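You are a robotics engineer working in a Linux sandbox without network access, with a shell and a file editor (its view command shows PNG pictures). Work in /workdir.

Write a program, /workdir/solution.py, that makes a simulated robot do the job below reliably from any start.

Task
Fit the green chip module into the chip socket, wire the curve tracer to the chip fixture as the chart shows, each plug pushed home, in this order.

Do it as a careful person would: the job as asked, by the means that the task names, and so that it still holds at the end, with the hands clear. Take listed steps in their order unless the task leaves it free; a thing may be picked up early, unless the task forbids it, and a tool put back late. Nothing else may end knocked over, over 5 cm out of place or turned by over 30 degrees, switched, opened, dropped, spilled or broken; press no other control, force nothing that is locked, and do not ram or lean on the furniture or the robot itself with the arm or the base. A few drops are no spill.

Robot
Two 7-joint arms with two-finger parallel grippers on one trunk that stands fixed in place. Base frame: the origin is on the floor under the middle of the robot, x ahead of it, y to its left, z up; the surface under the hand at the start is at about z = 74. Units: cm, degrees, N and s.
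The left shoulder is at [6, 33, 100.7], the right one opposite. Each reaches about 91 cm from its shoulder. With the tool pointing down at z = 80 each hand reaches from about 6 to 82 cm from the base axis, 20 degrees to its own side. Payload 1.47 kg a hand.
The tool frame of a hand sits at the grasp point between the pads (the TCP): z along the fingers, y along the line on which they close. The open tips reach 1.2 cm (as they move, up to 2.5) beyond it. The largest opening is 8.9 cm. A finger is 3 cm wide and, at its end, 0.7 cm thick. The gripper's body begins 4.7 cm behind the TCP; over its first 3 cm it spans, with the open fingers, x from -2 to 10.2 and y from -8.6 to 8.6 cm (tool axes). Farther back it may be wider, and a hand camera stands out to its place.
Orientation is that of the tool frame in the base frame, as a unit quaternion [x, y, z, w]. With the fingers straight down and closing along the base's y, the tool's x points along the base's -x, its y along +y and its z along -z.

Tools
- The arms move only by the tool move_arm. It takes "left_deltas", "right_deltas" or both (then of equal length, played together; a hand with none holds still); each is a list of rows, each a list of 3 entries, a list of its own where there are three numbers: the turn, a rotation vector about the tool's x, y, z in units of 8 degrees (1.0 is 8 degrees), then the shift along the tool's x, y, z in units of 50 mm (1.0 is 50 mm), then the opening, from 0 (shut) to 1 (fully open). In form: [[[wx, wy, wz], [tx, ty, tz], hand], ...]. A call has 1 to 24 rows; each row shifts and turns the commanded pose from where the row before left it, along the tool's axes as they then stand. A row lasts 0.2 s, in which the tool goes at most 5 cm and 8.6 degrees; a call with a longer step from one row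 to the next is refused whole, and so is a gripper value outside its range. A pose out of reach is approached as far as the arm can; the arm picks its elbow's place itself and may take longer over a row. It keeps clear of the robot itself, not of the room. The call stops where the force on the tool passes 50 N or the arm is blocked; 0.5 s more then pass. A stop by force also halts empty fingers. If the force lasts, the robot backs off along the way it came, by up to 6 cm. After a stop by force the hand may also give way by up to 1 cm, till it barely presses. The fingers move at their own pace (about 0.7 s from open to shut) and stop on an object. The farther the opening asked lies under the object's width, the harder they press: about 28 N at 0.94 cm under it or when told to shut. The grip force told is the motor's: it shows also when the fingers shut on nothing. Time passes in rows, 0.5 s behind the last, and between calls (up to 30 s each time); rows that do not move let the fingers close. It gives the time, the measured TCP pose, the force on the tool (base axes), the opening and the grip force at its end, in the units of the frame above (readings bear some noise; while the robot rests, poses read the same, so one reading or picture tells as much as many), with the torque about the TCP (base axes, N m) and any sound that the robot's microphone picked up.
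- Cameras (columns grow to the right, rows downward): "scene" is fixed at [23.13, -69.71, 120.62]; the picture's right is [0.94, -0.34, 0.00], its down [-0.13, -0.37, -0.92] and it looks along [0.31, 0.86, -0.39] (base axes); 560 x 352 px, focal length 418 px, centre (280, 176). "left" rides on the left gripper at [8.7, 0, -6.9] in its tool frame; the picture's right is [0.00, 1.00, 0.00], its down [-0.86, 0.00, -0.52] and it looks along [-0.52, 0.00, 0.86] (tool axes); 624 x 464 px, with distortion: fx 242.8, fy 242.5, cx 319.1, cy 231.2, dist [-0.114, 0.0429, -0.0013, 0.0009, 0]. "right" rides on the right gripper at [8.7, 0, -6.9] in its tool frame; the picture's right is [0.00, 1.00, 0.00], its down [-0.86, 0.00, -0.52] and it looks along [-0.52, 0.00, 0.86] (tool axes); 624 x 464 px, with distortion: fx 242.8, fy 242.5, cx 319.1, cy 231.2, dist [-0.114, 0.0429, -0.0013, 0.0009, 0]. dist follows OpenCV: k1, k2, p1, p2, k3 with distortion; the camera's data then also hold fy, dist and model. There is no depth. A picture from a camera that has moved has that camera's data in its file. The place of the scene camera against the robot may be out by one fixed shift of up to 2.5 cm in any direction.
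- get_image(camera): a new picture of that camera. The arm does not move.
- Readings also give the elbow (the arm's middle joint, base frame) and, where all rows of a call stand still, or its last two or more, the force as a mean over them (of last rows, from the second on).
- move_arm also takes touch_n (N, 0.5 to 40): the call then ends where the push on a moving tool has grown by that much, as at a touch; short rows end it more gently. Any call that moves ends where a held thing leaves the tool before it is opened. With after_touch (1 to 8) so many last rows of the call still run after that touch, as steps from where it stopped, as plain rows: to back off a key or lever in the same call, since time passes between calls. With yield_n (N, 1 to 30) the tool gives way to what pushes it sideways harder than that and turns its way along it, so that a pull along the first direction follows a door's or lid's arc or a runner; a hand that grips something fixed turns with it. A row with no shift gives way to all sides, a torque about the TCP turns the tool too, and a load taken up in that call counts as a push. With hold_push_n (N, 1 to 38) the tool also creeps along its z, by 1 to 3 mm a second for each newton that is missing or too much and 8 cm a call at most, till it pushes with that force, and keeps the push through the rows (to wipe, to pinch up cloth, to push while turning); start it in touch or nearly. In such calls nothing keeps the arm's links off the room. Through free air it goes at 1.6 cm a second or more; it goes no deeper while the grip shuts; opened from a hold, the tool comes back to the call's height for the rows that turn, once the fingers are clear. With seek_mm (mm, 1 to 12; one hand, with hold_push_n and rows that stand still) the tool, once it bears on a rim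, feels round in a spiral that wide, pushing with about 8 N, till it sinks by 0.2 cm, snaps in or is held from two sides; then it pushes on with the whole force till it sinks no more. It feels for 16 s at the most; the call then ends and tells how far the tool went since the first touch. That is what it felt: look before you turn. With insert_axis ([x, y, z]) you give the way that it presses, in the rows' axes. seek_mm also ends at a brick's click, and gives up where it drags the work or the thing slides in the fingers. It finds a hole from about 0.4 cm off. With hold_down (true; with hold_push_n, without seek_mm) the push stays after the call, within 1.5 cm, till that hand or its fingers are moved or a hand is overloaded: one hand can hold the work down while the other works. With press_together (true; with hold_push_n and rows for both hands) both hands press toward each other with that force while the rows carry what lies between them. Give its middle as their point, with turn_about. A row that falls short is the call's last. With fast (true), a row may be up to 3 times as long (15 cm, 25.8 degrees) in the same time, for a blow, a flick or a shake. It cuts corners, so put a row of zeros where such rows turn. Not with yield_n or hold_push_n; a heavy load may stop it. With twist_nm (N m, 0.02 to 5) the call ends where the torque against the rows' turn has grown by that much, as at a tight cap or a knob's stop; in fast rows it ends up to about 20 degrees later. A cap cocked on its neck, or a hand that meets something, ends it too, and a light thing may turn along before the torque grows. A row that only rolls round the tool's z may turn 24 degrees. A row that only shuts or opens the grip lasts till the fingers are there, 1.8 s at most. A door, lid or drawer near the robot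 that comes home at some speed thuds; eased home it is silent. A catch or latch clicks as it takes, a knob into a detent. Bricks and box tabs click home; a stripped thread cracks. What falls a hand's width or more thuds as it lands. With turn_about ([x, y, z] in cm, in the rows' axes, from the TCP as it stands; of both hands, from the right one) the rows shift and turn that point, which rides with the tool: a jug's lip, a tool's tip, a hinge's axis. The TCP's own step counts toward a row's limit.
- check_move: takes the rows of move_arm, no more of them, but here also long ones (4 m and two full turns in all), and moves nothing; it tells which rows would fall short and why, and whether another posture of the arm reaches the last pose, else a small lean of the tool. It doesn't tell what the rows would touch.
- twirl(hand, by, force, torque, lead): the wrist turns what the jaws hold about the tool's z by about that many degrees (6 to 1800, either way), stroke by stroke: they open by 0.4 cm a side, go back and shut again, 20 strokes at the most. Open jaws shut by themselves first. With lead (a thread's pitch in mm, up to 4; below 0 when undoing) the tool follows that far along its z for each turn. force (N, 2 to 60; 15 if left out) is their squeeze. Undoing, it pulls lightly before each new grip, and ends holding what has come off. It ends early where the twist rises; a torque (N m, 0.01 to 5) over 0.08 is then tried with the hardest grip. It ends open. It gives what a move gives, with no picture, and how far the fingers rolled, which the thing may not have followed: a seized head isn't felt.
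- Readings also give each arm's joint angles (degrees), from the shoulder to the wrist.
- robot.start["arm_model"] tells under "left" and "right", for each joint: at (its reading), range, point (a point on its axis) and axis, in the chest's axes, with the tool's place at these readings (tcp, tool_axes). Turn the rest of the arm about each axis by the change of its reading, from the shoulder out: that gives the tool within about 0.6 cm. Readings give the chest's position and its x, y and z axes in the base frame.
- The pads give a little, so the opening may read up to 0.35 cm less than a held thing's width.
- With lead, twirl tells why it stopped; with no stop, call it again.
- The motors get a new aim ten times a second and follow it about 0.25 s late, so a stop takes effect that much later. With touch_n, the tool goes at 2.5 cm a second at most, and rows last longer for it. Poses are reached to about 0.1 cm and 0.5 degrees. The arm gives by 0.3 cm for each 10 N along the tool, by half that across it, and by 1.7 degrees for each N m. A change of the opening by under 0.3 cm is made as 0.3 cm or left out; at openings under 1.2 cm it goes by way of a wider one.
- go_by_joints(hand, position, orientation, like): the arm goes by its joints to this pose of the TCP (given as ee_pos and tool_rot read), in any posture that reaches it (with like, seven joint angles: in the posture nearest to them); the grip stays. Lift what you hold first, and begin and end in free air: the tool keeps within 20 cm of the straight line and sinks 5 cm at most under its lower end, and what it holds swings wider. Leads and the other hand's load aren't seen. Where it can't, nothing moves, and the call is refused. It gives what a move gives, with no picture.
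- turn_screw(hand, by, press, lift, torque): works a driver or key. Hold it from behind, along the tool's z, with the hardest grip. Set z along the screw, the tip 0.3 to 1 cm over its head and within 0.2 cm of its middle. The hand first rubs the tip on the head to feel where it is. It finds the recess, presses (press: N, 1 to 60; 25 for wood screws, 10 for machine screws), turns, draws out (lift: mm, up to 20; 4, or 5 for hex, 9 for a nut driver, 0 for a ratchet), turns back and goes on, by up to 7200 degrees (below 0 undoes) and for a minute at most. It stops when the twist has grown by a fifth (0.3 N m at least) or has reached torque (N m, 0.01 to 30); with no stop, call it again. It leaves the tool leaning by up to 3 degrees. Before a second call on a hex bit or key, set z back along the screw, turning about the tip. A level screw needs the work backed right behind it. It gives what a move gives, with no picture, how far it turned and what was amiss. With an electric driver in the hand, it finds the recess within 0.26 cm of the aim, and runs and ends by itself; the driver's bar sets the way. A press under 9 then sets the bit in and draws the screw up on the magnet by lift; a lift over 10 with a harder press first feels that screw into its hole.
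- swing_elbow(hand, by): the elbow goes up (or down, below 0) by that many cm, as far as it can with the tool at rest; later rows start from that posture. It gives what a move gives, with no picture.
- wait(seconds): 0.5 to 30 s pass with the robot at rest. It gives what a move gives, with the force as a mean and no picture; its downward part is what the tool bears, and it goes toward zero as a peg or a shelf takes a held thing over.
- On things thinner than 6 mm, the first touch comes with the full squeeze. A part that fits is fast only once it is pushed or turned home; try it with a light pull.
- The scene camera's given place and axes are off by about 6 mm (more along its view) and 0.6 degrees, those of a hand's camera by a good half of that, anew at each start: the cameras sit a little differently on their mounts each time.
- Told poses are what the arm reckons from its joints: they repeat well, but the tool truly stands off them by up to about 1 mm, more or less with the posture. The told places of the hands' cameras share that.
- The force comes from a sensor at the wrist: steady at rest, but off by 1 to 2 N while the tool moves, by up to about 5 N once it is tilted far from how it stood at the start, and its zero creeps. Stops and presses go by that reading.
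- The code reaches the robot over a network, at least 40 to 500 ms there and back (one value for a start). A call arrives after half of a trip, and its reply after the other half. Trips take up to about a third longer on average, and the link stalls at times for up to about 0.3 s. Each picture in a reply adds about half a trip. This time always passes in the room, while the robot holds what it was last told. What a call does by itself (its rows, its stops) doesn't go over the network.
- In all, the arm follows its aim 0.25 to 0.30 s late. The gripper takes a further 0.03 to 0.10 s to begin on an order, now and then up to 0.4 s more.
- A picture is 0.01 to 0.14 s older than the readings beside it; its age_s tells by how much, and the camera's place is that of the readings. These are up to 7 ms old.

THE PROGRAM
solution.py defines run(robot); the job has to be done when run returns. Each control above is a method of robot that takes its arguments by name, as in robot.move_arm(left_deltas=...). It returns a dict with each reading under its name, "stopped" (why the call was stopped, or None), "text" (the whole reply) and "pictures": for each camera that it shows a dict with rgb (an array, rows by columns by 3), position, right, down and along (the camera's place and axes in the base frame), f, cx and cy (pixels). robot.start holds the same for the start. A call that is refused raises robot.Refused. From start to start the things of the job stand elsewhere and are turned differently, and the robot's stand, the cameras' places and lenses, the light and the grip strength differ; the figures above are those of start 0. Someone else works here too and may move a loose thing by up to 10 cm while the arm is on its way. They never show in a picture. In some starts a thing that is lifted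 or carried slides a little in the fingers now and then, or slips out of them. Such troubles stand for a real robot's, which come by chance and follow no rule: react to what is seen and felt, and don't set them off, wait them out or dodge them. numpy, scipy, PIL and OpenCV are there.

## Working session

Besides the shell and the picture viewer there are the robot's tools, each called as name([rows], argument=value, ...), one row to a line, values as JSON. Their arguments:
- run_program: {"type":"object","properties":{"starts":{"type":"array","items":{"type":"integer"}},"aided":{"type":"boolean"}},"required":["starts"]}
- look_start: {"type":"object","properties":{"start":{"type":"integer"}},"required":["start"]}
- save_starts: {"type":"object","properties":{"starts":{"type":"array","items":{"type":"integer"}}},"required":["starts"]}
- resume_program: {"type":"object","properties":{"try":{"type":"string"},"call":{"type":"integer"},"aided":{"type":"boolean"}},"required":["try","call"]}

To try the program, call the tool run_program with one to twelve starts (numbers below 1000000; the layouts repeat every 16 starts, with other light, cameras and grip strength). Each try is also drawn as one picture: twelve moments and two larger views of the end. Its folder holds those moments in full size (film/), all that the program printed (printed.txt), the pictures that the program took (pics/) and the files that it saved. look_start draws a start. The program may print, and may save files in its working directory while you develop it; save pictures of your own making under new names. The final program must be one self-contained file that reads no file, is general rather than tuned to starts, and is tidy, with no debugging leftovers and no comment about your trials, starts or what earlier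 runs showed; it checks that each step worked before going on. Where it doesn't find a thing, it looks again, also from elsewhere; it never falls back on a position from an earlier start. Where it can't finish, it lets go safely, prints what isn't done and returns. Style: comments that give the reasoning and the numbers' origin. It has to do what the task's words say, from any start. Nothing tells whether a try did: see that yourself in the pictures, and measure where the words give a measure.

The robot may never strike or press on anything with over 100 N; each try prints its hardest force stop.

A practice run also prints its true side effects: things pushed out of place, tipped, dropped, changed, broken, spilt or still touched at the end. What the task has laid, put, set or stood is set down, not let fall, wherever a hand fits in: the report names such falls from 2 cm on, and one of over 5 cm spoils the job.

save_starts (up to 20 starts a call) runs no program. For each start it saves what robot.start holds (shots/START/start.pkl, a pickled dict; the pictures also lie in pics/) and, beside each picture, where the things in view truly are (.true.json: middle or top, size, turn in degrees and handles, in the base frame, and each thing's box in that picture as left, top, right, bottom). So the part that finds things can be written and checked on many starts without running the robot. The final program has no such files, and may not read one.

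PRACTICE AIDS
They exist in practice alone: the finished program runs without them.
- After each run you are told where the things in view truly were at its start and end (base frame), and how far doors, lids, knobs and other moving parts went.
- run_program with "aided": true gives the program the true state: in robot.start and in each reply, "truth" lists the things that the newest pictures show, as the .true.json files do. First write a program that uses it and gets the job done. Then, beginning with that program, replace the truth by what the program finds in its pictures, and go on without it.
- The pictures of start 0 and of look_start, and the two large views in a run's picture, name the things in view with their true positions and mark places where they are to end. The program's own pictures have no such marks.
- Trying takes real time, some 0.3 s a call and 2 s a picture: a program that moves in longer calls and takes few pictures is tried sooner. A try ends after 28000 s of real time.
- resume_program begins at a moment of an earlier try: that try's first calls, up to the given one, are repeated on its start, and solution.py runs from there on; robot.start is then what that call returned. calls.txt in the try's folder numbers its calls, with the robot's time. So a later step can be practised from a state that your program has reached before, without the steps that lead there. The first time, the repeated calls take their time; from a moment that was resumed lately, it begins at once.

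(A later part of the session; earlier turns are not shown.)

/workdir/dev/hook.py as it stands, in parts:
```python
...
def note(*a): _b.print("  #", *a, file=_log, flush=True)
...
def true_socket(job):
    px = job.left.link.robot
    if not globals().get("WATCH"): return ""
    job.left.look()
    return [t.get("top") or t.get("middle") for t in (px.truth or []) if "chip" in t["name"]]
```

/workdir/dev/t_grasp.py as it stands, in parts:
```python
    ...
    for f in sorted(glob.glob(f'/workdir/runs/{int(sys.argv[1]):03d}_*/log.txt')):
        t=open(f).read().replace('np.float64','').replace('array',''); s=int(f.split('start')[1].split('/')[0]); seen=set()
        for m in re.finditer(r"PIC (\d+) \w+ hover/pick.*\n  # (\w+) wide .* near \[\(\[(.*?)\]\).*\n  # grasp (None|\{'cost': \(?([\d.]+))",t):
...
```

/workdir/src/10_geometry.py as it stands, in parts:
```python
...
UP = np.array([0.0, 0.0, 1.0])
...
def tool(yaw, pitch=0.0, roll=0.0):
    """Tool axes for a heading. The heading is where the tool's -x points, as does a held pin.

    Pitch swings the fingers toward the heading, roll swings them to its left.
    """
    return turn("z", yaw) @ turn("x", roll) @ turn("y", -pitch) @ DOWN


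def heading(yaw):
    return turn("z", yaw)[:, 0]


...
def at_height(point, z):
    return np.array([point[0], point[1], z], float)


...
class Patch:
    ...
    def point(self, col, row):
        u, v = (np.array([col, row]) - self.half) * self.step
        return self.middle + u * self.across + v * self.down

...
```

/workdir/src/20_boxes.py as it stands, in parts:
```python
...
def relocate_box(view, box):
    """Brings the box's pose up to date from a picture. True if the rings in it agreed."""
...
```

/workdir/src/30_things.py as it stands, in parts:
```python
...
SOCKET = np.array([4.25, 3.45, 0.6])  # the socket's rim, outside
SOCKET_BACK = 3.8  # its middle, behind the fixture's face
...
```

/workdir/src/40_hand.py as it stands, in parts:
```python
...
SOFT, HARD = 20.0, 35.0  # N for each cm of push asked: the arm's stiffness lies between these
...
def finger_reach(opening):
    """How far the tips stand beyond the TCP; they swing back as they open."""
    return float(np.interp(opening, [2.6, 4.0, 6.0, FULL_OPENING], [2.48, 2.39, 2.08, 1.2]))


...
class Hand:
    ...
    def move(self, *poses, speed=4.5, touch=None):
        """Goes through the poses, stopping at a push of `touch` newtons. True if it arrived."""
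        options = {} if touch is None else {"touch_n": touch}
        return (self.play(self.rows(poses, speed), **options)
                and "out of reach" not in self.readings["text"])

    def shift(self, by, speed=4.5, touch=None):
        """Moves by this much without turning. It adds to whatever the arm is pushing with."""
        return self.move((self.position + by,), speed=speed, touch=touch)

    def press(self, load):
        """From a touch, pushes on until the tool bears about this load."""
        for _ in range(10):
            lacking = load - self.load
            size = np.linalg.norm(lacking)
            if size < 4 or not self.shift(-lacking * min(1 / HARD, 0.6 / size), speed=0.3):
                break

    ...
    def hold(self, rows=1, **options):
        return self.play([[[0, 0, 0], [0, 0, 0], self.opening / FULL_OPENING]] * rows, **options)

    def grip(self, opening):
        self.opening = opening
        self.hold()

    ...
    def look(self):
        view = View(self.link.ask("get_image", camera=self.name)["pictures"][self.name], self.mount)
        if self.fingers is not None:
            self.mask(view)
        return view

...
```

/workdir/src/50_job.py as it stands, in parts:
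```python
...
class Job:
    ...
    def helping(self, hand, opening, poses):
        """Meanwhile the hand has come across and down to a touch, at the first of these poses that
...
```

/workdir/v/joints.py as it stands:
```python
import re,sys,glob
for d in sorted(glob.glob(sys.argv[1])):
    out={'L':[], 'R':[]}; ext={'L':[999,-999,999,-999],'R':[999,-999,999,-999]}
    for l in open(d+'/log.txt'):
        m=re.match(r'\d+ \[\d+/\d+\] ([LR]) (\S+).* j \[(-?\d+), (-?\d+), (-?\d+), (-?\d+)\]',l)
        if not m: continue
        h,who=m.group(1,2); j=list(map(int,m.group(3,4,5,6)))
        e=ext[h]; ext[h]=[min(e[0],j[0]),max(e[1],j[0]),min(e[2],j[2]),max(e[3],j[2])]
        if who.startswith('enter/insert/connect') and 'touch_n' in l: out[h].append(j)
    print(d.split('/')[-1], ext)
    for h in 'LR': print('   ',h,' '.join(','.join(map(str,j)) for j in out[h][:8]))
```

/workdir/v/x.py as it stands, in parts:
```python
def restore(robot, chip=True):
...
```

View /workdir/runs/033_start126/film.png

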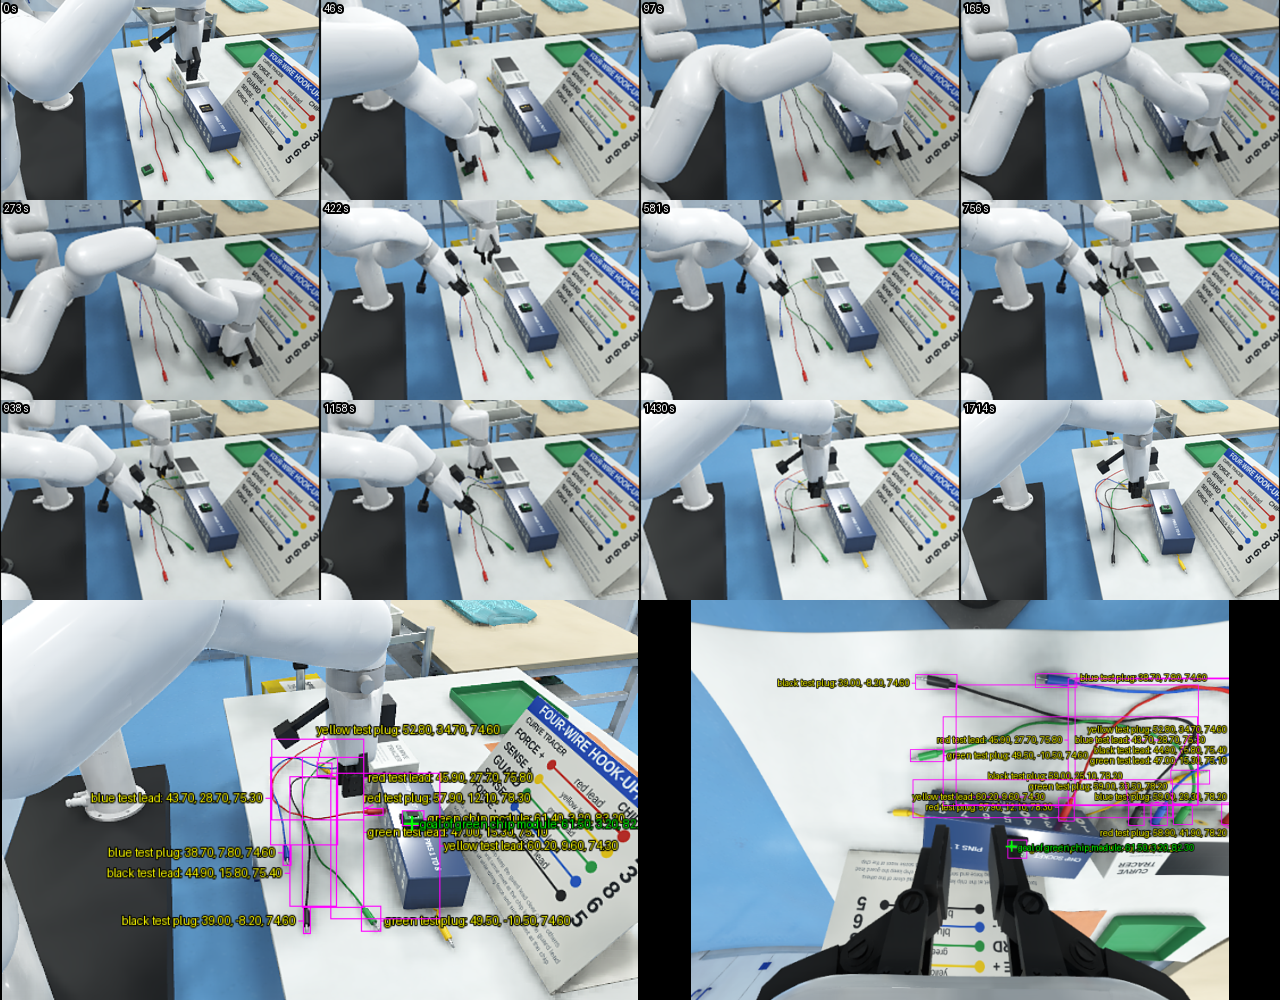

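```bash
cd /workdir && for d in runs/033_start* runs/032_start* runs/030_start78 runs/029_start78; do if grep -q "# lifting" $d/log.txt; then echo "== $d"; grep -E "# (lifting|drawn|lowered)|L (helping [0-9]+ \{|grip/front_lifted)" $d/log.txt | sed -E 's/^[0-9]+ \[[0-9/]+\] L //; s/ j \[.*//; s/  +/ /g; s/\[ /[/g; s/ \]/]/g; s/\{.*\} //' | awk '/lifting/{printf "%s", " |" $3 "," $5 " F" $6 "," $8 " p" $10 " w" $12; next} {printf "%s", "\n   " $0}' | cut -c1-420 | grep -v "^ *$" | grep -v "w 5\.[0-9]*$" ; fi; done 2>&1 | head -120
```

```text
== runs/033_start114
   grip/front_lifted 1 [62.74, -2.2, 84.93] F [0.3, -1.1, 1.7] w 3.45 |[0.07,0.02] F[-7.9,1.8] p29.55 w3.45 |[0.1,0.04] F[-7.3,-2.1] p29.32 w3.45 |[0.09,0.02] F[-8.2,-6.1] p29.07 w3.45 |[0.15,0.07] F[-10.7,-6.6] p28.71 w3.45 |[0.19,0.09] F[-6.9,-11.9] p28.71 w3.45 |[0.45,0.37] F[-7.6,-10.8] p28.71 w3.45 |[0.66,0.5] F[-6.3,-12.3] p28.71 w3.45 |[0.96,0.73] F[-6.,-12.] p28.82 w3.45 |[1.14,0.9] F[-5.1,-13.4] p28.71 w3.45
    # drawn True [0. 0. -0.8] [-20.07 -26.04 6.47] 
    # lowered [0.11 0.01 0.22] [-0.9 -0.4 -3.6] 3.45
   helping 6 [67.98, -2.93, 84.73] F [-0.7, 0.0, -0.1] w 0.0
== runs/033_start115
   grip/front_lifted 1 [60.77, -14.48, 84.93] F [1.0, 3.5, 1.3] w 3.43 |[0.05,0.03] F[-4.1,1.2] p29.55 w3.43 |[0.06,0.01] F[-7.4,-0.8] p29.18 w3.43 |[0.09,0.02] F[-9.3,-2.1] p28.96 w3.43 |[0.12,0.04] F[-9.7,-5.5] p28.71 w3.43 |[0.13,0.05] F[-9.5,-6.8] p28.6 w3.43 |[0.16,0.07] F[-6.5,-11.2] p28.49 w3.43 |[0.44,0.32] F[-7.7,-9.9] p28.38 w3.43 |[0.59,0.45] F[-6.2,-11.9] p28.38 w3.43 |[0.86,0.63] F[-6.3,-11.5] p28.38 w3.
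    # drawn True [0.2 0.2 0.] [-20.02 -25.95 6.65] 
    # lowered [-0.01 0.01 0.09] [-1.4 -0.3 -2.2] 3.43
== runs/033_start122
   grip/front_lifted 1 [66.68, -2.09, 84.89] F [-1.9, 1.1, 5.6] w 3.44 |[0.02,0.] F[-8.6,3.8] p29.91 w3.44 |[0.03,0.] F[-8.5,-0.3] p29.69 w3.44 |[0.04,0.] F[-9.8,-2.2] p29.44 w3.44 |[0.05,0.] F[-8.8,-5.5] p29.44 w3.44 |[0.1,0.02] F[-9.3,-7.3] p29.08 w3.44 |[0.17,0.05] F[-6.6,-11.4] p28.85 w3.44 |[0.48,0.35] F[-6.7,-10.7] p28.86 w3.44 |[0.75,0.56] F[-5.9,-10.9] p28.86 w3.44 |[0.99,0.79] F[-5.1,-11.4] p28.97 w3.44
    # drawn True [0.3 0.1 -0.3] [-19.99 -26. 6.47] 
    # lowered [0.16 0.02 0.22] [-1.5 -0.3 -3.1] 3.44
== runs/033_start126
   grip/front_lifted 1 [60.74, 4.24, 84.95] F [-0.9, 1.7, 3.1] w 3.44 |[0.05,0.02] F[-7.4,2.5] p29.66 w3.44 |[0.06,0.06] F[-7.2,-3.] p29.43 w3.44 |[0.11,0.06] F[-9.8,-4.3] p29.07 w3.44 |[0.19,0.12] F[-8.2,-7.9] p28.96 w3.44 |[0.31,0.22] F[-7.,-10.5] p28.96 w3.44 |[0.56,0.54] F[-7.,-10.1] p29.07 w3.44 |[1.32,1.58] F[0.2,0.] p30.27 w2.84
    # drawn False [0.2 2.7 -1.1] [6.39 -19.4 2.88] 
    # lowered [0.16 0.06 0.79] [1.6 0.4 3.6] 2.84
   grip/front_lifted 1 [60.72, 4.17, 84.97] F [-0.8, 0.8, 2.8] w 3.44 |[0.05,0.02] F[-6.7,1.3] p29.55 w3.44 |[0.08,0.03] F[-8.1,-1.4] p29.44 w3.44 |[0.12,0.06] F[-8.8,-5.9] p29.07 w3.44 |[0.13,0.07] F[-10.2,-8.1] p28.85 w3.44 |[0.37,0.39] F[-6.4,-8.7] p28.96 w3.44 |[0.57,0.62] F[-5.9,-8.5] p28.85 w3.44 |[1.44,1.66] F[0.4,0.9] p29.91 w2.67
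    # drawn False [0.1 3.1 -1.] [6.02 -19.39 2.72] 
    # lowered [0.06 0. 0.8] [1.5 -0.6 3.3] 2.65
   grip/front_lifted 1 [60.55, 4.16, 84.98] F [-0.9, 0.9, 2.4] w 3.44 |[0.03,0.02] F[-6.6,1.8] p29.91 w3.44 |[0.04,0.02] F[-7.7,-2.] p29.55 w3.44 |[0.08,0.04] F[-9.7,-5.2] p29.29 w3.44 |[0.12,0.02] F[-8.7,-8.8] p29.18 w3.44 |[0.39,0.38] F[-6.5,-9.] p29.07 w3.44 |[1.17,1.34] F[0.1,0.2] p30.02 w2.84
    # drawn False [0.1 2. -0.8] [6.06 -19.25 2.69] 
    # lowered [0.24 0.01 0.76] [1.7 0.2 3.1] 2.84
   grip/front_lifted 1 [60.58, 4.16, 84.96] F [-0.1, 0.8, 2.1] w 3.44 |[0.09,0.02] F[-6.5,1.6] p29.66 w3.44 |[0.11,0.02] F[-6.6,-3.6] p29.32 w3.44 |[0.16,0.04] F[-10.8,-4.4] p28.96 w3.44 |[0.17,0.04] F[-9.6,-7.7] p28.96 w3.44 |[0.3,0.25] F[-7.3,-8.9] p28.96 w3.44 |[0.54,0.6] F[-6.8,-9.2] p29.07 w3.44 |[1.23,1.56] F[0.3,-0.2] p30.02 w2.84
    # drawn False [0.2 4.1 -1.3] [5.43 -19.4 2.62] 
    # lowered [-0.01 0.04 0.82] [1. -0.6 1.8] 2.8
   helping 6 [66.1, 17.24, 84.75] F [-1.5, 0.1, 0.8] w 0.0
== runs/032_start110
   grip/front_lifted 1 [60.72, 4.21, 84.99] F [-0.3, -1.8, 2.6] w 3.44 |[0.05,0.01] F[-7.1,2.4] p29.66 w3.44 |[0.08,0.04] F[-8.,-0.1] p29.54 w3.44 |[0.11,0.06] F[-8.1,-4.5] p29.18 w3.44 |[0.14,0.06] F[-9.7,-6.5] p28.96 w3.44 |[0.17,0.08] F[-9.4,-10.8] p28.71 w3.44 |[0.38,0.25] F[-5.7,-11.9] p28.82 w3.44 |[0.7,0.53] F[-6.3,-11.8] p28.82 w3.44 |[0.96,0.74] F[-4.7,-13.] p28.82 w3.44 |[1.29,0.95] F[-5.2,-12.9] p28.82 w3.
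    # drawn True [0.2 -0.1 -0.2] [-19.97 -25.92 6.64] 
    # lowered [-0.04 -0.03 0.08] [-0.5 0.2 -3.6] 3.44
== runs/032_start98
   helping 6 [62.31, -2.01, 84.77] F [2.5, -1.6, 1.8] w 4.99
   grip/front_lifted 1 [62.27, -2.19, 84.9] F [0.1, -1.6, 4.3] w 3.44 |[0.05,0.04] F[-6.4,3.4] p29.55 w3.44 |[0.06,0.03] F[-9.4,0.8] p29.32 w3.44 |[0.08,0.04] F[-8.6,-3.] p29.18 w3.44 |[0.11,0.06] F[-8.5,-5.8] p28.96 w3.44 |[0.21,0.12] F[-8.3,-9.] p28.6 w3.44 |[0.46,0.34] F[-8.6,-8.3] p28.71 w3.44 |[0.66,0.52] F[-5.8,-10.3] p28.82 w3.44 |[0.91,0.74] F[-5.8,-10.4] p28.82 w3.44 |[1.27,1.02] F[-5.8,-9.8] p28.96 w3.44
    # drawn True [0. 0. -0.3] [-20.05 -26.09 6.58] 
    # lowered [0.13 -0.01 0.17] [-2.4 0.2 -2.8] 3.44
   grip/front_lifted 1 [62.6, -2.15, 85.38] F [2.1, -1.2, -1.4] w 4.99
== runs/032_start99
   grip/front_lifted 1 [60.88, -14.56, 85.0] F [-1.2, 2.0, 2.5] w 3.46 |[0.04,0.03] F[-5.6,1.8] p29.69 w3.46 |[0.05,0.02] F[-7.8,-0.5] p29.32 w3.46 |[0.09,0.03] F[-9.1,-2.4] p29.07 w3.46 |[0.1,0.04] F[-6.9,-6.9] p28.96 w3.46 |[0.15,0.06] F[-10.6,-6.6] p28.6 w3.46 |[0.25,0.13] F[-8.7,-9.1] p28.49 w3.46 |[0.44,0.3] F[-6.4,-10.8] p28.6 w3.46 |[0.72,0.55] F[-5.9,-10.2] p28.71 w3.46 |[0.95,0.78] F[-5.,-11.8] p28.84 w3.46
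    # drawn True [-0.1 -0.2 -0.5] [-19.93 -25.94 6.61] 
    # lowered [0.08 0.01 0.24] [-2.8 1.7 -1.9] 3.46
   grip/front_lifted 1 [61.01, -14.57, 85.28] F [-0.4, -0.2, 0.0] w 4.99
== runs/030_start78
   grip/front_lifted 1 [60.87, 4.28, 84.89] F [0.1, -1.2, 1.1] w 3.46 |[0.06,0.04] F[-6.6,2.5] p29.66 w3.46 |[0.08,0.05] F[-7.9,-1.7] p29.33 w3.46 |[0.11,0.06] F[-8.2,-5.] p29.07 w3.46 |[0.12,0.05] F[-7.7,-8.3] p28.96 w3.46 |[0.38,0.25] F[-8.8,-8.2] p28.71 w3.46 |[0.48,0.33] F[-6.6,-11.2] p28.71 w3.46 |[0.82,0.62] F[-6.1,-11.2] p28.82 w3.46 |[1.12,0.85] F[-5.1,-11.9] p28.85 w3.46
    # drawn True [0.1 -0.3 -0.4] [-20.05 -25.98 6.52] [None, [63.0, 4.3, 82.9], None]
    # lowered [-0.02 -0.01 0.09] [-0.8 -0.8 -3.8] 3.46
== runs/029_start78
   grip/front_lifted 1 [62.22, 4.31, 84.49] F [1.0, 0.0, 2.7] w 3.46 |[0.07,0.01] F[-6.1,0.9] p-0.34 w3.46 |[0.11,0.03] F[-9.,-1.] p-0.46 w3.46 |[0.12,0.03] F[-10.4,-3.9] p-0.68 w3.46 |[0.13,0.04] F[-8.5,-8.5] p-0.8 w3.46 |[0.19,0.08] F[-8.5,-10.5] p-1.14 w3.46 |[0.32,0.18] F[-7.5,-13.2] p-1.37 w3.46 |[0.5,0.29] F[-6.7,-14.9] p-1.49 w3.46 |[0.71,0.49] F[-6.5,-15.6] p-1.48 w3.46 |[1.,0.69] F[-6.2,-15.9] p-1.49 w3.46 |
    # drawn False [0.2 3. -1.3] [6.72 -18.98 2.87] [None, [62.2, 4.3, 82.3], None]
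    # lowered [0.28 -0.05 1.76] [0.2 0.2 0.9] 2.85
   grip/front_lifted 1 [62.5, 4.33, 84.49] F [-0.7, 2.1, 2.4] w 3.46 |[0.03,0.] F[-6.2,0.9] p-0.34 w3.46 |[0.06,0.01] F[-9.3,-1.4] p-0.57 w3.46 |[0.08,0.02] F[-10.2,-5.1] p-0.8 w3.46 |[0.1,0.04] F[-8.3,-8.4] p-0.91 w3.46 |[0.17,0.1] F[-8.3,-11.4] p-1.26 w3.46 |[0.32,0.16] F[-7.7,-14.1] p-1.37 w3.46 |[0.45,0.29] F[-7.5,-14.8] p-1.37 w3.46 |[0.71,0.45] F[-6.4,-16.2] p-1.37 w3.46 |[0.91,0.62] F[-5.9,-16.8] p-1.37 w3.46 
    # drawn False [0.3 2.5 -1.1] [6. -19.19 2.72] [None, [62.3, 4.3, 82.3], None]
    # lowered [-0.3 -0.06 0.84] [0.7 0.6 3.] 2.74
   grip/front_lifted 1 [62.64, 4.36, 84.49] F [-0.7, 0.5, 2.5] w 3.46 |[0.05,-0.01] F[-7.6,1.7] p-0.34 w3.46 |[0.07,0.] F[-9.1,-0.8] p-0.46 w3.46 |[0.07,0.01] F[-7.2,-5.6] p-0.57 w3.46 |[0.14,0.05] F[-10.6,-7.2] p-1.03 w3.46 |[0.21,0.09] F[-9.5,-10.6] p-1.26 w3.46 |[0.29,0.14] F[-7.6,-14.2] p-1.26 w3.46 |[0.49,0.28] F[-7.1,-14.6] p-1.37 w3.46 |[0.69,0.44] F[-6.3,-15.7] p-1.26 w3.46 |[0.97,0.67] F[-4.9,-17.7] p-1.26 w
    # drawn False [0.1 2.7 -1.6] [5.46 -19.38 2.64] [None, [62.4, 4.3, 82.4], None]
    # lowered [-0.13 -0.03 0.92] [1.3 -0.3 2.9] 2.74
   grip/front_lifted 1 [62.76, 4.35, 84.58] F [-0.6, 0.0, 2.6] w 3.46 |[0.06,0.01] F[-8.1,2.5] p-0.46 w3.46 |[0.14,0.04] F[-4.8,-1.8] p-0.92 w3.46 |[0.2,0.06] F[-10.4,-4.6] p-1.15 w3.46 |[0.3,0.13] F[-6.9,-7.8] p-1.14 w3.46 |[0.46,0.19] F[-9.,-9.3] p-1.26 w3.46 |[0.52,0.23] F[-7.8,-12.4] p-1.26 w3.46 |[0.69,0.27] F[-6.9,-15.2] p-1.38 w3.46 |[0.92,0.35] F[-5.7,-17.] p-1.61 w3.46 |[1.16,0.5] F[-4.5,-18.8] p-1.61 w3.46 
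    # drawn False [-0.4 4.4 -1.6] [4.81 -19.41 2.86] [None, [63.0, 4.4, 82.4], None]
    # lowered [0.08 0.2 0.85] [1.6 -0.4 2.6] 2.58
```

```bash
cd /workdir && W=250 ./sm 033 126 | sed -E 's/;lifting[^;]*//g' | cut -c1-260 | head -70; grep -n "# drawn\|# find again" runs/033_start126/log.txt | head -20
```

```text
== 126
PRINT Chart: red to jack 2, yellow to jack 3, green to jack 8, blue to jack 6, black to jack 5;chip pressed 1.80 [-1.5 -1. 21.9]
next green;rake [56.99 37.68 74.6] gap 3.14 0.6 (-269.91, 0, -35)
next green;lay yellow [-8.44 6.76 0.]
next green;lay yellow [-8.67 6.79 0.]
next green;lay yellow [-8.73 6.74 0.]
next green
   carried True [-0.4 -0.1 0.1] 1.25;sighted True [60.14 33.46 0.15];touch at 0.48;home True depth 1.69 [-11.5 0.2 1.5]
next yellow;lay yellow [-7.74 8.11 0.];lay yellow [-7.95 8.7 0.];lay yellow [-8.15 8.64 0.];lay yellow [-8.25 8.49 0.];lay yellow [-8.41 8.56 0.];lay yellow [-8.38 8.17 0.];lay yellow [-8.45 8.36 0.];lay yellow [-8.71 8.19 0.];lay yellow [-10.15 7.05
PRINT Trouble: the yellow plug would not go into the curve tracer
next black;lay yellow [-9.06 10.3 0.]
next black;lay yellow [-10.29 9.36 0.]
next black;lay yellow [-10.45 9.39 0.]
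next black;lay yellow [-10.62 9.31 0.]
next black;lay black [-9.88 13.39 0.]
   carried True [-0.2 -0.1 0.6] 1.25;sighted True [60.13 33.45 0.16];touch at 0.56;home True depth 1.67 [-7.8 -0.3 0.5]
next blue;lay yellow [-10.78 16.58 0.]
next blue;lay yellow [-10.88 16.39 0.]
next blue;lay yellow [-11.06 16.43 0.]
next blue;lay yellow [-5.12 17.48 0.]
next blue
   carried True [0. 0.3 0.] 1.25;sighted True [60.17 33.45 0.17];touch at 0.57;home True depth 1.63 [-7.9 1. 0.9]
next red;lay yellow [-11.21 15. 0.]
next red;lay yellow [-11.38 14.96 0.]
next red;lay yellow [-11.59 14.98 0.]
next red;lay yellow [-11.68 14.95 0.]
next red
   carried True [-0.3 0. -0.3] 1.25;sighted True [60.16 33.44 0.09];touch at 0.50;home True depth 1.59 [-13.5 0.4 0.6]
next red
   carried True [-0.2 -0.3 -0.1] 1.25;sighted True [57.86 4.18 -0.66];touch at 0.47;home True depth 1.66 [-0.9 3.4 -2.6]
next yellow;lay green [-7.94 -14.34 0.]
next yellow;lay black [-18.86 -12.01 0.]
next yellow
   carried False [0.6 2.5 -2.2] 1.2;lay yellow [-2.16 -21.72 0.]
   carried False [0.9 2.9 -2.1] 1.25;lay yellow [-2.34 -21.75 0.]
   carried False [-0.1 2.4 -2.1] 1.2;lay yellow [-1.47 -21.73 0.]
   carried False [0.1 2.5 -2.7] 1.2;lay yellow [-1.75 -21.71 0.]
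   carried False [0.3 2.7 -2.9] 1.2;lay yellow [-2.11 -21.73 0.]
   carried False [0.4 2.7 -3.1] 1.2;lay yellow [-3.57 -21.81 0.]
   carried False [0.5 2.3 -3.] 1.2;lay yellow [-4.2 -21.8 0.]
   carried False [1.1 2.6 -3.] 1.2;lay yellow [-4.7 -21.83 0.]
   carried False [1. 2.7 -2.5] 1.25;lay yellow [-5.31 -21.88 0.]
   carried False [0.9 3.1 -3.1] 1.2;lay yellow [-5.32 -21.91 0.]
PRINT Trouble: the yellow plug would not go into the chip fixture
next green;rake [66.54 -10.5 74.6] gap 0.81 0.6 (-0.74, 0, 35)
next green
next green
PRINT Trouble: the green plug would not go into the chip fixture
next blue
PRINT Trouble: the blue plug would not go into the chip fixture
next black
PRINT Trouble: the black plug would not go into the chip fixture;push again 1 4.4;sliding 1.54 [-11.2 0.8 0.2];held down [7.69 13.4 10.74] [98.83 -50.99 -1.] [-1.7 0.3 28.8];home False depth 2.57 [-10.3 4.1 -5.3]
PRINT Not done: the chip module into its socket; the yellow plug home into the curve tracer; the red plug home into the chip fixture; the yellow plug home into the chip fixture; the green plug home into the chip fixture; the blue plug home into the c

99:  # drawn False [ 0.2  2.7 -1.1] [  6.39 -19.4    2.88] 
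116:  # find again chip fixture [-0.13 -0.06 -0.65]
154:  # drawn False [ 0.1  3.1 -1. ] [  6.02 -19.39   2.72] 
171:  # find again chip fixture [-0.06 -0.   -0.64]
207:  # drawn False [ 0.1  2.  -0.8] [  6.06 -19.25   2.69] 
224:  # find again chip fixture [-0.03  0.05 -0.22]
262:  # drawn False [ 0.2  4.1 -1.3] [  5.43 -19.4    2.62] 
280:  # find again chip fixture [-0.07  0.04 -0.64]
```

```bash
cd /workdir && cat > dev/x_lift.py <<'E'
WATCH = True
def lift_trial(job, lean, opening, follow, push=11.0, top=1.3, rise=0.25):
    hand, box, ahead = job.left, job.fixture, heading(job.fixture.yaw)
    note("=== trial lean", lean, "opening", opening, "follow", follow, "push", push)
    corner = box.point(SOCKET_BACK - 1.3, 0, box.height)
    poses = [(corner - tool(box.yaw, lean) @ [1.5, 0, finger_reach(SOCKET[1])], box.yaw, lean)]
    with job.helping(hand, SOCKET[1] + 1.6, poses) as arrived:
        if not arrived: return note("not arrived")
        hand.shift(0.05 * UP)
        hand.grip(opening)
        note("grip force", hand.readings["left_gripper_force"], true_socket(job))
        start, angles = hand.position, hand.angles
        tip = np.array([1.5, 0, finger_reach(SOCKET[1])])
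        p0 = start + hand.axes @ tip
        for _ in range(14):
            p = hand.position + hand.axes @ tip
            lift, back = (p - p0) @ np.c_[UP, ahead]
            if lift > top or abs(hand.width - SOCKET[1]) > 0.3: break
            step = at_height(np.clip((hand.load + push * ahead) / SOFT, -0.4, 0.4), rise)
            a = hand.angles + [0, follow * (np.degrees(lift / 6.7) - (hand.angles[1] - angles[1])), 0]
            hand.move((p + step - tool(*a) @ tip, *a))
            note("lifting", hand.position + hand.axes @ tip - p0, hand.load, np.array(hand.readings["left_wrist_torque"]), hand.angles[1].round(1), hand.width, true_socket(job))
        if abs(hand.width - SOCKET[1]) < 0.3:
            hand.hold(24); hand.hold(24)
            note("after 10 s", hand.position + hand.axes @ tip - p0, hand.load, hand.width, true_socket(job))
        if abs(hand.width - SOCKET[1]) < 0.3:
            hand.move((start, *angles), speed=0.2)
            hand.press(np.zeros(3))
        hand.grip(SOCKET[1] + 1.6)
        note("lowered", true_socket(job))
def experiment(robot):
    job = restore(robot)
    for args in TRIALS:
        lift_trial(job, *args)
        job.left.move((job.fixture.point(-8, 6, 16), 0, 20)); relocate_box(job.left.look(), job.fixture); note(job.fixture.pose)
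TRIALS = [(30, 2.8, 1), (30, 0, 0), (15, 2.8, 1), (0, 2.8, 1)]
E
./mkres 33 126 16 dev/x_lift.py
```

```text
1843 solution.py
```

resume_program(try="033_start126", call=65, aided=true)

```text
start 126: the program ran to its end; ended at 241 s after 130 calls; force stops 0; side effects: w yellow lead b is still touched; picture: runs/034_start126/film.png
truly, at the start (base frame, cm): green chip module middle [36.3, -11.9, 74.9], turned -76.0 degrees; chip socket top [61.9, 4.3, 82.3], turned -89.0 degrees; blue test lead middle [42.0, 31.1, 74.3]; blue test plug middle [46.8, 57.6, 74.6], turned -9.0 degrees; blue test plug middle [37.4, 4.5, 74.6], turned 169.0 degrees; red test lead middle [42.0, 11.1, 74.2]; red test plug middle [40.6, 38.0, 74.6], turned 12.0 degrees; red test plug middle [41.1, -15.9, 74.6], turned 178.0 degrees; green test lead middle [51.5, 8.1, 74.2]; green test plug middle [47.9, 34.9, 74.6], turned -174.0 degrees; green test plug middle [55.1, -18.7, 74.6], turned 10.0 degrees; black test lead middle [47.4, 21.3, 74.2]; black test plug middle [46.8, 48.4, 74.6], turned 171.0 degrees; black test plug middle [47.9, -5.7, 74.6], turned 55.0 degrees; yellow test lead middle [61.6, 11.2, 74.2]; yellow test plug middle [57.1, 37.9, 74.6], turned 10.0 degrees
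truly, at the end (base frame, cm): green chip module middle [62.2, 4.3, 83.2], turned 91.0 degrees; blue test lead middle [42.0, 31.1, 74.3]; blue test plug middle [37.4, 4.5, 74.6], turned 169.0 degrees; red test lead middle [42.0, 11.1, 74.2]; red test plug middle [41.1, -15.9, 74.6], turned 178.0 degrees; green test lead middle [51.5, 8.1, 74.2]; green test plug middle [47.9, 34.9, 74.6], turned -174.0 degrees; green test plug middle [55.1, -18.7, 74.6], turned 10.0 degrees; black test lead middle [47.4, 21.3, 74.2]; black test plug middle [47.9, -5.7, 74.6], turned 55.0 degrees; yellow test lead middle [61.6, 11.2, 74.2]; yellow test plug middle [57.2, 37.9, 74.6], turned 10.0 degrees; yellow test plug middle [65.9, -15.5, 74.9], turned 170.0 degrees; hook-up chart middle [81.1, -9.3, 87.3], turned -92.0 degrees; chip fixture middle [63.6, 4.3, 78.5], turned -89.0 degrees; curve tracer middle [65.5, 33.5, 78.0], turned -90.0 degrees
```

```bash
cd /workdir && grep -E "^  #|left the tool|fall short" runs/034_start126/log.txt | sed -E 's/  +/ /g; s/None, ?//g; s/np.float64//g' | cut -c1-200
```

```text
 # === trial lean 30 opening 2.8 follow 1 push 11.0
 # grip force 17.0 [[62.0, 4.3, 82.3]]
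 # lifting [ 0.02 -0.02 -0.02] [-7. 2.6 2.7] [-0.08 0.15 0.04] 29.7 3.44 [[62.0, 4.3, 82.3]]
 # lifting [ 0.02 -0.01 -0.02] [-7.3 -0.2 -2.5] [0.04 0.2 0.16] 29.7 3.44 [[62.0, 4.3, 82.3]]
 # lifting [ 0.03 -0. 0. ] [-7.8 -1.6 -5.4] [0.04 0.22 0.2 ] 29.5 3.44 [[62.0, 4.3, 82.3]]
 # lifting [0.17 0.01 0.14] [-8.8 -0.1 -7.4] [-0.06 0.23 0.16] 29.9 3.44 [[62.0, 4.3, 82.3]]
 # lifting [0.34 0.02 0.3 ] [-7.2 -1.3 -9. ] [-0.04 0.21 0.12] 31.4 3.44 [[62.0, 4.3, 82.3]]
 # lifting [ 0.53 -0.01 0.52] [-6.1 -0.5 -9.8] [-0.1 0.19 -0.05] 32.8 3.44 [[62.0, 4.2, 82.3]]
21 [121/49] L lift_trial/experiment 1 [62.03, 4.26, 86.62] F [0.1, 0.0, -0.2] w 2.84 j [162, -37, -124, -90] STOP stopped in row 1 (left hand): the held thing left the tool; the commanded pose is now 
 # lifting [1.48 0.02 1.65] [-0.3 -0.3 -0.1] [ 0.01 -0.02 0.01] 35.6 2.84 [[62.0, 4.3, 82.3]]
 # lowered [[62.0, 4.3, 82.3]]
 # [58.09 4.11 1.5 ]
 # === trial lean 30 opening 0 follow 0 push 11.0
 # grip force 27.6 [[62.0, 4.3, 82.3]]
 # lifting [ 0.02 -0.01 0.02] [-5.4 1.8 0.8] [-0.02 0.05 0.08] 29.7 3.44 [[62.0, 4.2, 82.3]]
 # lifting [ 0.03 -0. 0.04] [-9. 0.9 -2. ] [0.03 0.23 0.25] 29.4 3.44 [[62.0, 4.3, 82.3]]
 # lifting [0.04 0.01 0.06] [-8.2 -0.9 -6.6] [-0.34 0.22 -0.1 ] 29.1 3.44 [[62.0, 4.3, 82.3]]
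 # lifting [ 0.05 -0. 0.09] [-9.5 -1.6 -9.3] [0.03 0.21 0.14] 29.0 3.44 [[62.1, 4.3, 82.3]]
 # lifting [0.35 0.02 0.3 ] [ -5.8 -0.9 -10.1] [-0.08 0.13 0.02] 29.1 3.44 [[62.3, 4.3, 82.5]]
 # lifting [0.57 0.03 0.48] [ -6.3 -1.3 -10.4] [-0.09 0.27 0. ] 28.9 3.44 [[62.5, 4.3, 82.7]]
 # lifting [0.87 0.02 0.72] [ -4.9 -0.8 -11.6] [-0.11 0.25 -0.01] 28.9 3.44 [[62.8, 4.3, 82.8]]
 # lifting [1.24 0.04 0.98] [ -5.3 -0.4 -11.2] [-0.08 0.22 0. ] 29.0 3.44 [[63.2, 4.3, 83.0]]
 # lifting [1.5 0.07 1.14] [ -4.4 -1.3 -12.3] [-0.09 0.19 0. ] 29.0 3.44 [[63.4, 4.3, 83.1]]
 # lifting [1.84 0.04 1.36] [ 0.2 -3. -18.3] [-0.12 0.06 0. ] 29.0 3.44 [[63.7, 4.3, 83.3]]
 # after 10 s [1.82 0.04 1.37] [ -0.4 -2.8 -18.6] 3.44 [[63.7, 4.3, 83.3]]
 # lowered [[62.0, 4.3, 82.3]]
 # [58.14 4.11 1.58]
 # === trial lean 15 opening 2.8 follow 1 push 11.0
 # grip force 17.2 [[62.0, 4.2, 82.3]]
 # lifting [ 0.01 -0. 0.02] [-6.8 1.5 4.2] [0.01 0.13 0.1 ] 15.0 3.44 [[62.0, 4.2, 82.3]]
 # lifting [ 0.06 -0.02 0.04] [-9.4 -0. 1.9] [0.03 0.22 0.23] 14.7 3.44 [[62.0, 4.2, 82.3]]
 # lifting [ 0.07 -0.01 0.04] [-8.6 -1.2 -3. ] [-0.17 0.3 0.16] 15.5 3.44 [[62.0, 4.2, 82.3]]
 # lifting [ 0.1 -0.02 0.06] [-9.8 -0.1 -4.9] [-0.2 0.29 0.12] 15.3 3.44 [[62.0, 4.2, 82.3]]
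 # lifting [ 0.26 -0.01 0.19] [-8.2 -2.3 -7.6] [-0.09 0.21 0.19] 15.9 3.44 [[62.0, 4.2, 82.3]]
 # lifting [0.39 0.01 0.32] [-7.2 -1.7 -8.5] [-0.1 0.19 0.14] 17.0 3.44 [[62.1, 4.2, 82.3]]
 # lifting [0.59 0. 0.53] [-7.7 -0.5 -8.7] [-0.01 0.15 -0.01] 18.2 3.44 [[62.1, 4.2, 82.3]]
93 [203/272] L lift_trial/experiment 1 [62.53, 4.2, 86.55] F [0.2, 0.2, -0.1] w 2.84 j [159, -48, -115, -108] STOP stopped in row 1 (left hand): the held thing left the tool; the commanded pose is now
 # lifting [ 1.31 -0.02 1.64] [-0.5 -0.2 0.2] [-0.01 0.02 0. ] 20.7 2.84 [[62.0, 4.2, 82.3]]
 # lowered [[62.0, 4.2, 82.3]]
 # [58.16 4.09 1.61]
 # === trial lean 0 opening 2.8 follow 1 push 11.0
 # grip force 16.7 [[62.0, 4.2, 82.3]]
 # lifting [ 0.04 -0.01 0.02] [-5.6 1.4 1.1] [-0.01 0.1 0.09] -0.6 3.44 [[62.0, 4.2, 82.3]]
 # lifting [ 0.04 -0.01 0.02] [-9.4 0.7 -0.6] [0.04 0.33 0.23] -0.5 3.44 [[62.0, 4.2, 82.3]]
 # lifting [ 0.07 -0.01 0.06] [-9.7 0.3 -4.6] [-0.22 0.34 0.18] -0.6 3.44 [[62.0, 4.2, 82.3]]
 # lifting [ 0.14 -0. 0.07] [-7.1 -2.5 -9.7] [-0.13 0.27 0.17] 0.3 3.44 [[62.1, 4.3, 82.3]]
 # lifting [ 0.17 -0.01 0.1 ] [ -9.2 -1.1 -11.7] [-0.12 0.28 0.18] 0.1 3.44 [[62.1, 4.3, 82.3]]
 # lifting [0.34 0.04 0.21] [ -8.1 -1.5 -13.5] [-0.05 0.3 0.1 ] 0.8 3.44 [[62.2, 4.3, 82.3]]
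 # lifting [0.57 0.06 0.42] [ -6.7 -1. -15.2] [-0.03 0.27 0.14] 1.5 3.44 [[62.3, 4.3, 82.4]]
123 [232/350] L lift_trial/experiment 1 [63.38, 4.2, 86.64] F [0.4, -0.1, 0.5] w 2.84 j [165, -57, -113, -123] STOP stopped in row 1 (left hand): the held thing left the tool; the commanded pose is no
 # lifting [ 1.44 -0.06 1.97] [-0.2 0. -0.1] [0.02 0.06 0. ] 5.0 2.84 [[62.2, 4.3, 82.3]]
 # lowered [[62.2, 4.3, 82.3]]
 # [58.32 4.23 1.32]
```

```bash
cd /workdir && for d in runs/032_start* runs/033_start*; do echo -n "$(basename $d | cut -d_ -f2): "; grep -h "chip seated" $d/log.txt | sed -E 's/.*seated\? //; s/  +/ /g; s/(0\.[0-9][0-9])[0-9]+/\1/' | tr '\n' ';'; echo; done; W=200 ./sm 033 112 113 114 115 116 117 120 121 122 123 127 | grep -v "^next [a-z]*$" | grep -E "==|sliding|seek|False|push again|rake|find again|touch at (-|0\.[012])" | sed -E 's/;lifting[^;]*//g' | cut -c1-220
```

```text
start100: 0.78 [-0.31 0. 0. ];0.73 [-0.35 0. 0. ];
start102: 0.80 [-0.31 -0.05 1. ];0.74 [-0.35 -0.02 0. ];
start103: 0.76 [-0.35 0.09 1. ];0.76 [-0.37 -0.03 0. ];
start104: 0.74 [-0.32 0. 0. ];0.72 [-0.33 0.02 -0.5 ];
start107: 0.75 [-0.31 -0.02 0.5 ];0.76 [-0.28 0. 1. ];
start108: 0.77 [-0.33 0. 0. ];0.76 [-0.32 -0.02 0. ];
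start109: 0.82 [-0.25 0.07 0.5 ];0.79 [-0.25 0.02 1. ];
start110: 0.74 [-0.25 -0.04 -0.5 ];0.73 [-0.25 0.05 -1. ];
start96: 0.79 [-0.33 0. -0.5 ];0.80 [-0.25 0.05 1.5 ];
start97: 0.78 [-0.35 -0.03 0.5 ];0.79 [-0.29 0. 1.5 ];
start98: 0.81 [-0.35 -0.09 0. ];0.76 [-0.5 -0.15 0.5 ];
start99: 0.74 [-0.27 0.05 -0.5 ];0.77 [-0.29 0.07 0. ];
start112: 0.79 [-0.37 -0.02 0. ];0.79 [-0.35 -0.03 0.5 ];
start113: 0.75 [-0.27 -0.03 0.5 ];0.76 [-0.3 0.05 1. ];
start114: 0.84 [-0.35 0. 0. ];0.85 [-0.35 0.05 -1. ];
start115: 0.79 [-0.22 -0.09 0.5 ];0.82 [-0.22 0.03 -0.5 ];
start116: 0.77 [-0.31 0. 0. ];0.76 [-0.31 0.05 -2. ];
start117: 0.85 [-0.31 0.05 1.5 ];0.80 [-0.37 0.03 -0.5 ];
start120: 0.79 [-0.29 0.02 1. ];0.82 [-0.31 -0.01 -0.5 ];
start121: 0.72 [-0.25 0. -2. ];0.74 [-0.35 -0.02 -1. ];
start122: 0.74 [-0.32 -0.13 0.5 ];0.75 [-0.32 -0.11 0.5 ];
start123: 0.76 [-0.35 0. 0. ];0.72 [-0.35 0. -3. ];
start126: 0.69 [-0.3 -0.03 1.5 ];0.72 [-0.67 -0.74 -8.5 ];
start127: 0.68 [-0.37 0.05 0. ];0.66 [-0.43 0.02 0.5 ];
== 112
== 113
next yellow;find again chip fixture [-0.02 -0.11 0.52];rake [51.86 -14.87 74.6] gap 3.65 0.6 (268.80, 0, 35)
== 114
next yellow;rake [58.21 18.92 74.6] gap 2.11 0.2 (89.92, 0, -35)
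   carried True [-0.2 0.2 -1.] 1.25;sighted True [60.34 28.44 -0.07];touch at 0.29;seek to 0.99 [-0. -0.02 0.01];home True depth 1.29 [-9.1 0.5 -0.5]
   carried True [-0.1 -0.1 -0.2] 1.25;sighted True [60.12 -2.26 -0.27];touch at 0.41;sliding 1.89 [-10.2 -0.5 1.3];held down [7.82 -0.58 10.71] [99.6 -51.65 -1.03] [-1.9 1. 29.5];home True depth 2.01 
== 115
next green;rake [57.15 5.63 74.6] gap 3.03 0.6 (-269.94, 0, -35)
next green;rake [56.91 5.68 74.6] gap 3.27 0.6 (-269.94, 0, -35)
   carried True [0.1 -0.6 -0.1] 1.21;sighted True [58.05 -14.53 -1.66];touch at 0.24;home True depth 1.71 [-12.5 0.3 1.1]
== 116
== 117
next yellow;rake [49.1 -2.08 74.6] gap 3.40 0.6 (268.30, 0, 35);rake [50.77 1.6 74.6] gap 1.84 0.2 (268.30, 0, 35)
== 120
   carried True [-0.2 -0.1 0.1] 1.23;sighted True [65.32 18.45 0.12];touch at 0.25;seek to 0.81 [0. -0.02 0.03];home True depth 1.23 [-11.9 1.7 1.2]
   carried True [-0.2 0.4 0.4] 1.21;sighted True [65.39 18.47 0.13];touch at 0.29;seek to 0.99 [-0. 0.05 0.03];home True depth 1.37 [-14.3 1.5 1.9]
== 121
next yellow;rake [50.2 -20.76 74.6] gap 3.26 0.6 (-87.81, 0, 35);lay yellow [-7.6 -3.78 0.]
   carried True [0.3 0.1 0.1] 1.24;sighted True [53.16 -12.39 2.17];touch at 0.08;home True depth 1.35 [-9.1 -0.8 2.]
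== 122
   carried True [0.4 0.1 -0.4] 1.25;sighted True [64.23 -2.17 2.91];touch at 0.25;home True depth 1.55 [-8.9 0.8 -0.1]
== 123
== 127
```

```bash
cd /workdir && python3 v/joints.py 'runs/033_start*' | grep start; grep -c "out of reach" runs/033_start*/log.txt | tr '\n' ' '; echo; grep -c "unwind/lookout" runs/033_start*/log.txt | cut -d: -f2 | tr '\n' ' '; echo;  grep -c "# limber" runs/033_start*/log.txt | cut -d: -f2 | tr '\n' ' '; echo; grep -h "# inspect" runs/033_start*/log.txt | sed -E 's/np.float64//g' | grep -E "\((3\.[6-9]|4\.|2\.)" | cut -c1-170; grep -h "REFUSED" runs/033_start*/log.txt | head
```

```text
033_start112 {'L': [46, 148, -135, -27], 'R': [-42, 76, -38, 74]}
033_start113 {'L': [-57, 104, -87, 61], 'R': [-18, 110, -118, 38]}
033_start114 {'L': [42, 171, -136, -34], 'R': [-38, 95, -72, 68]}
033_start115 {'L': [33, 170, -126, 3], 'R': [-91, 176, -148, 111]}
033_start116 {'L': [38, 169, -137, -14], 'R': [-57, 73, -47, 62]}
033_start117 {'L': [36, 141, -134, -34], 'R': [26, 176, -123, 13]}
033_start120 {'L': [55, 170, -134, -23], 'R': [-83, 73, -48, 87]}
033_start121 {'L': [44, 171, -164, -22], 'R': [-104, 102, -81, 131]}
033_start122 {'L': [55, 174, -133, -34], 'R': [-10, 73, -37, 32]}
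033_start123 {'L': [-30, 170, -132, 38], 'R': [-55, 82, -50, 62]}
033_start126 {'L': [-76, 162, -134, 53], 'R': [-39, 176, -126, 76]}
033_start127 {'L': [48, 144, -126, -34], 'R': [-33, 73, -34, 110]}
runs/033_start112/log.txt:0 runs/033_start113/log.txt:0 runs/033_start114/log.txt:0 runs/033_start115/log.txt:1 runs/033_start116/log.txt:0 runs/033_start117/log.txt:6 runs/033_start120/log.txt:0 runs/033_start121/log.txt:0 runs/033_start122/log.txt:0 runs/033_start123/log.txt:0 runs/033_start126/log.txt:0 runs/033_start127/log.txt:1 
0 0 1 1 2 0 1 1 0 3 1 0 
0 0 0 0 0 0 0 0 0 0 1 4 
  # inspect curve tracer {4: (3.35), 2: (3.3), 3: (3.6), 1: (3.3), 0: (3.25)} creep 0.0 [65.3  18.6   0.04]
  # inspect chip fixture {1: (3.35), 2: (3.6), 7: (3.15), 5: (3.25), 4: (3.3)} creep 0.0 [ 63.98 -11.19   3.16]
  # inspect chip fixture {1: (4.4)} creep 0.0 [58.12  3.98 -0.77]
  # inspect chip fixture {1: (4.45)} creep 0.0 [58.17  3.99 -0.77]
  # inspect chip fixture {1: (3.35), 2: (3.6), 7: (3.1), 5: (3.3), 4: (3.35)} creep 0.0 [64.01  4.4  -4.24]
```

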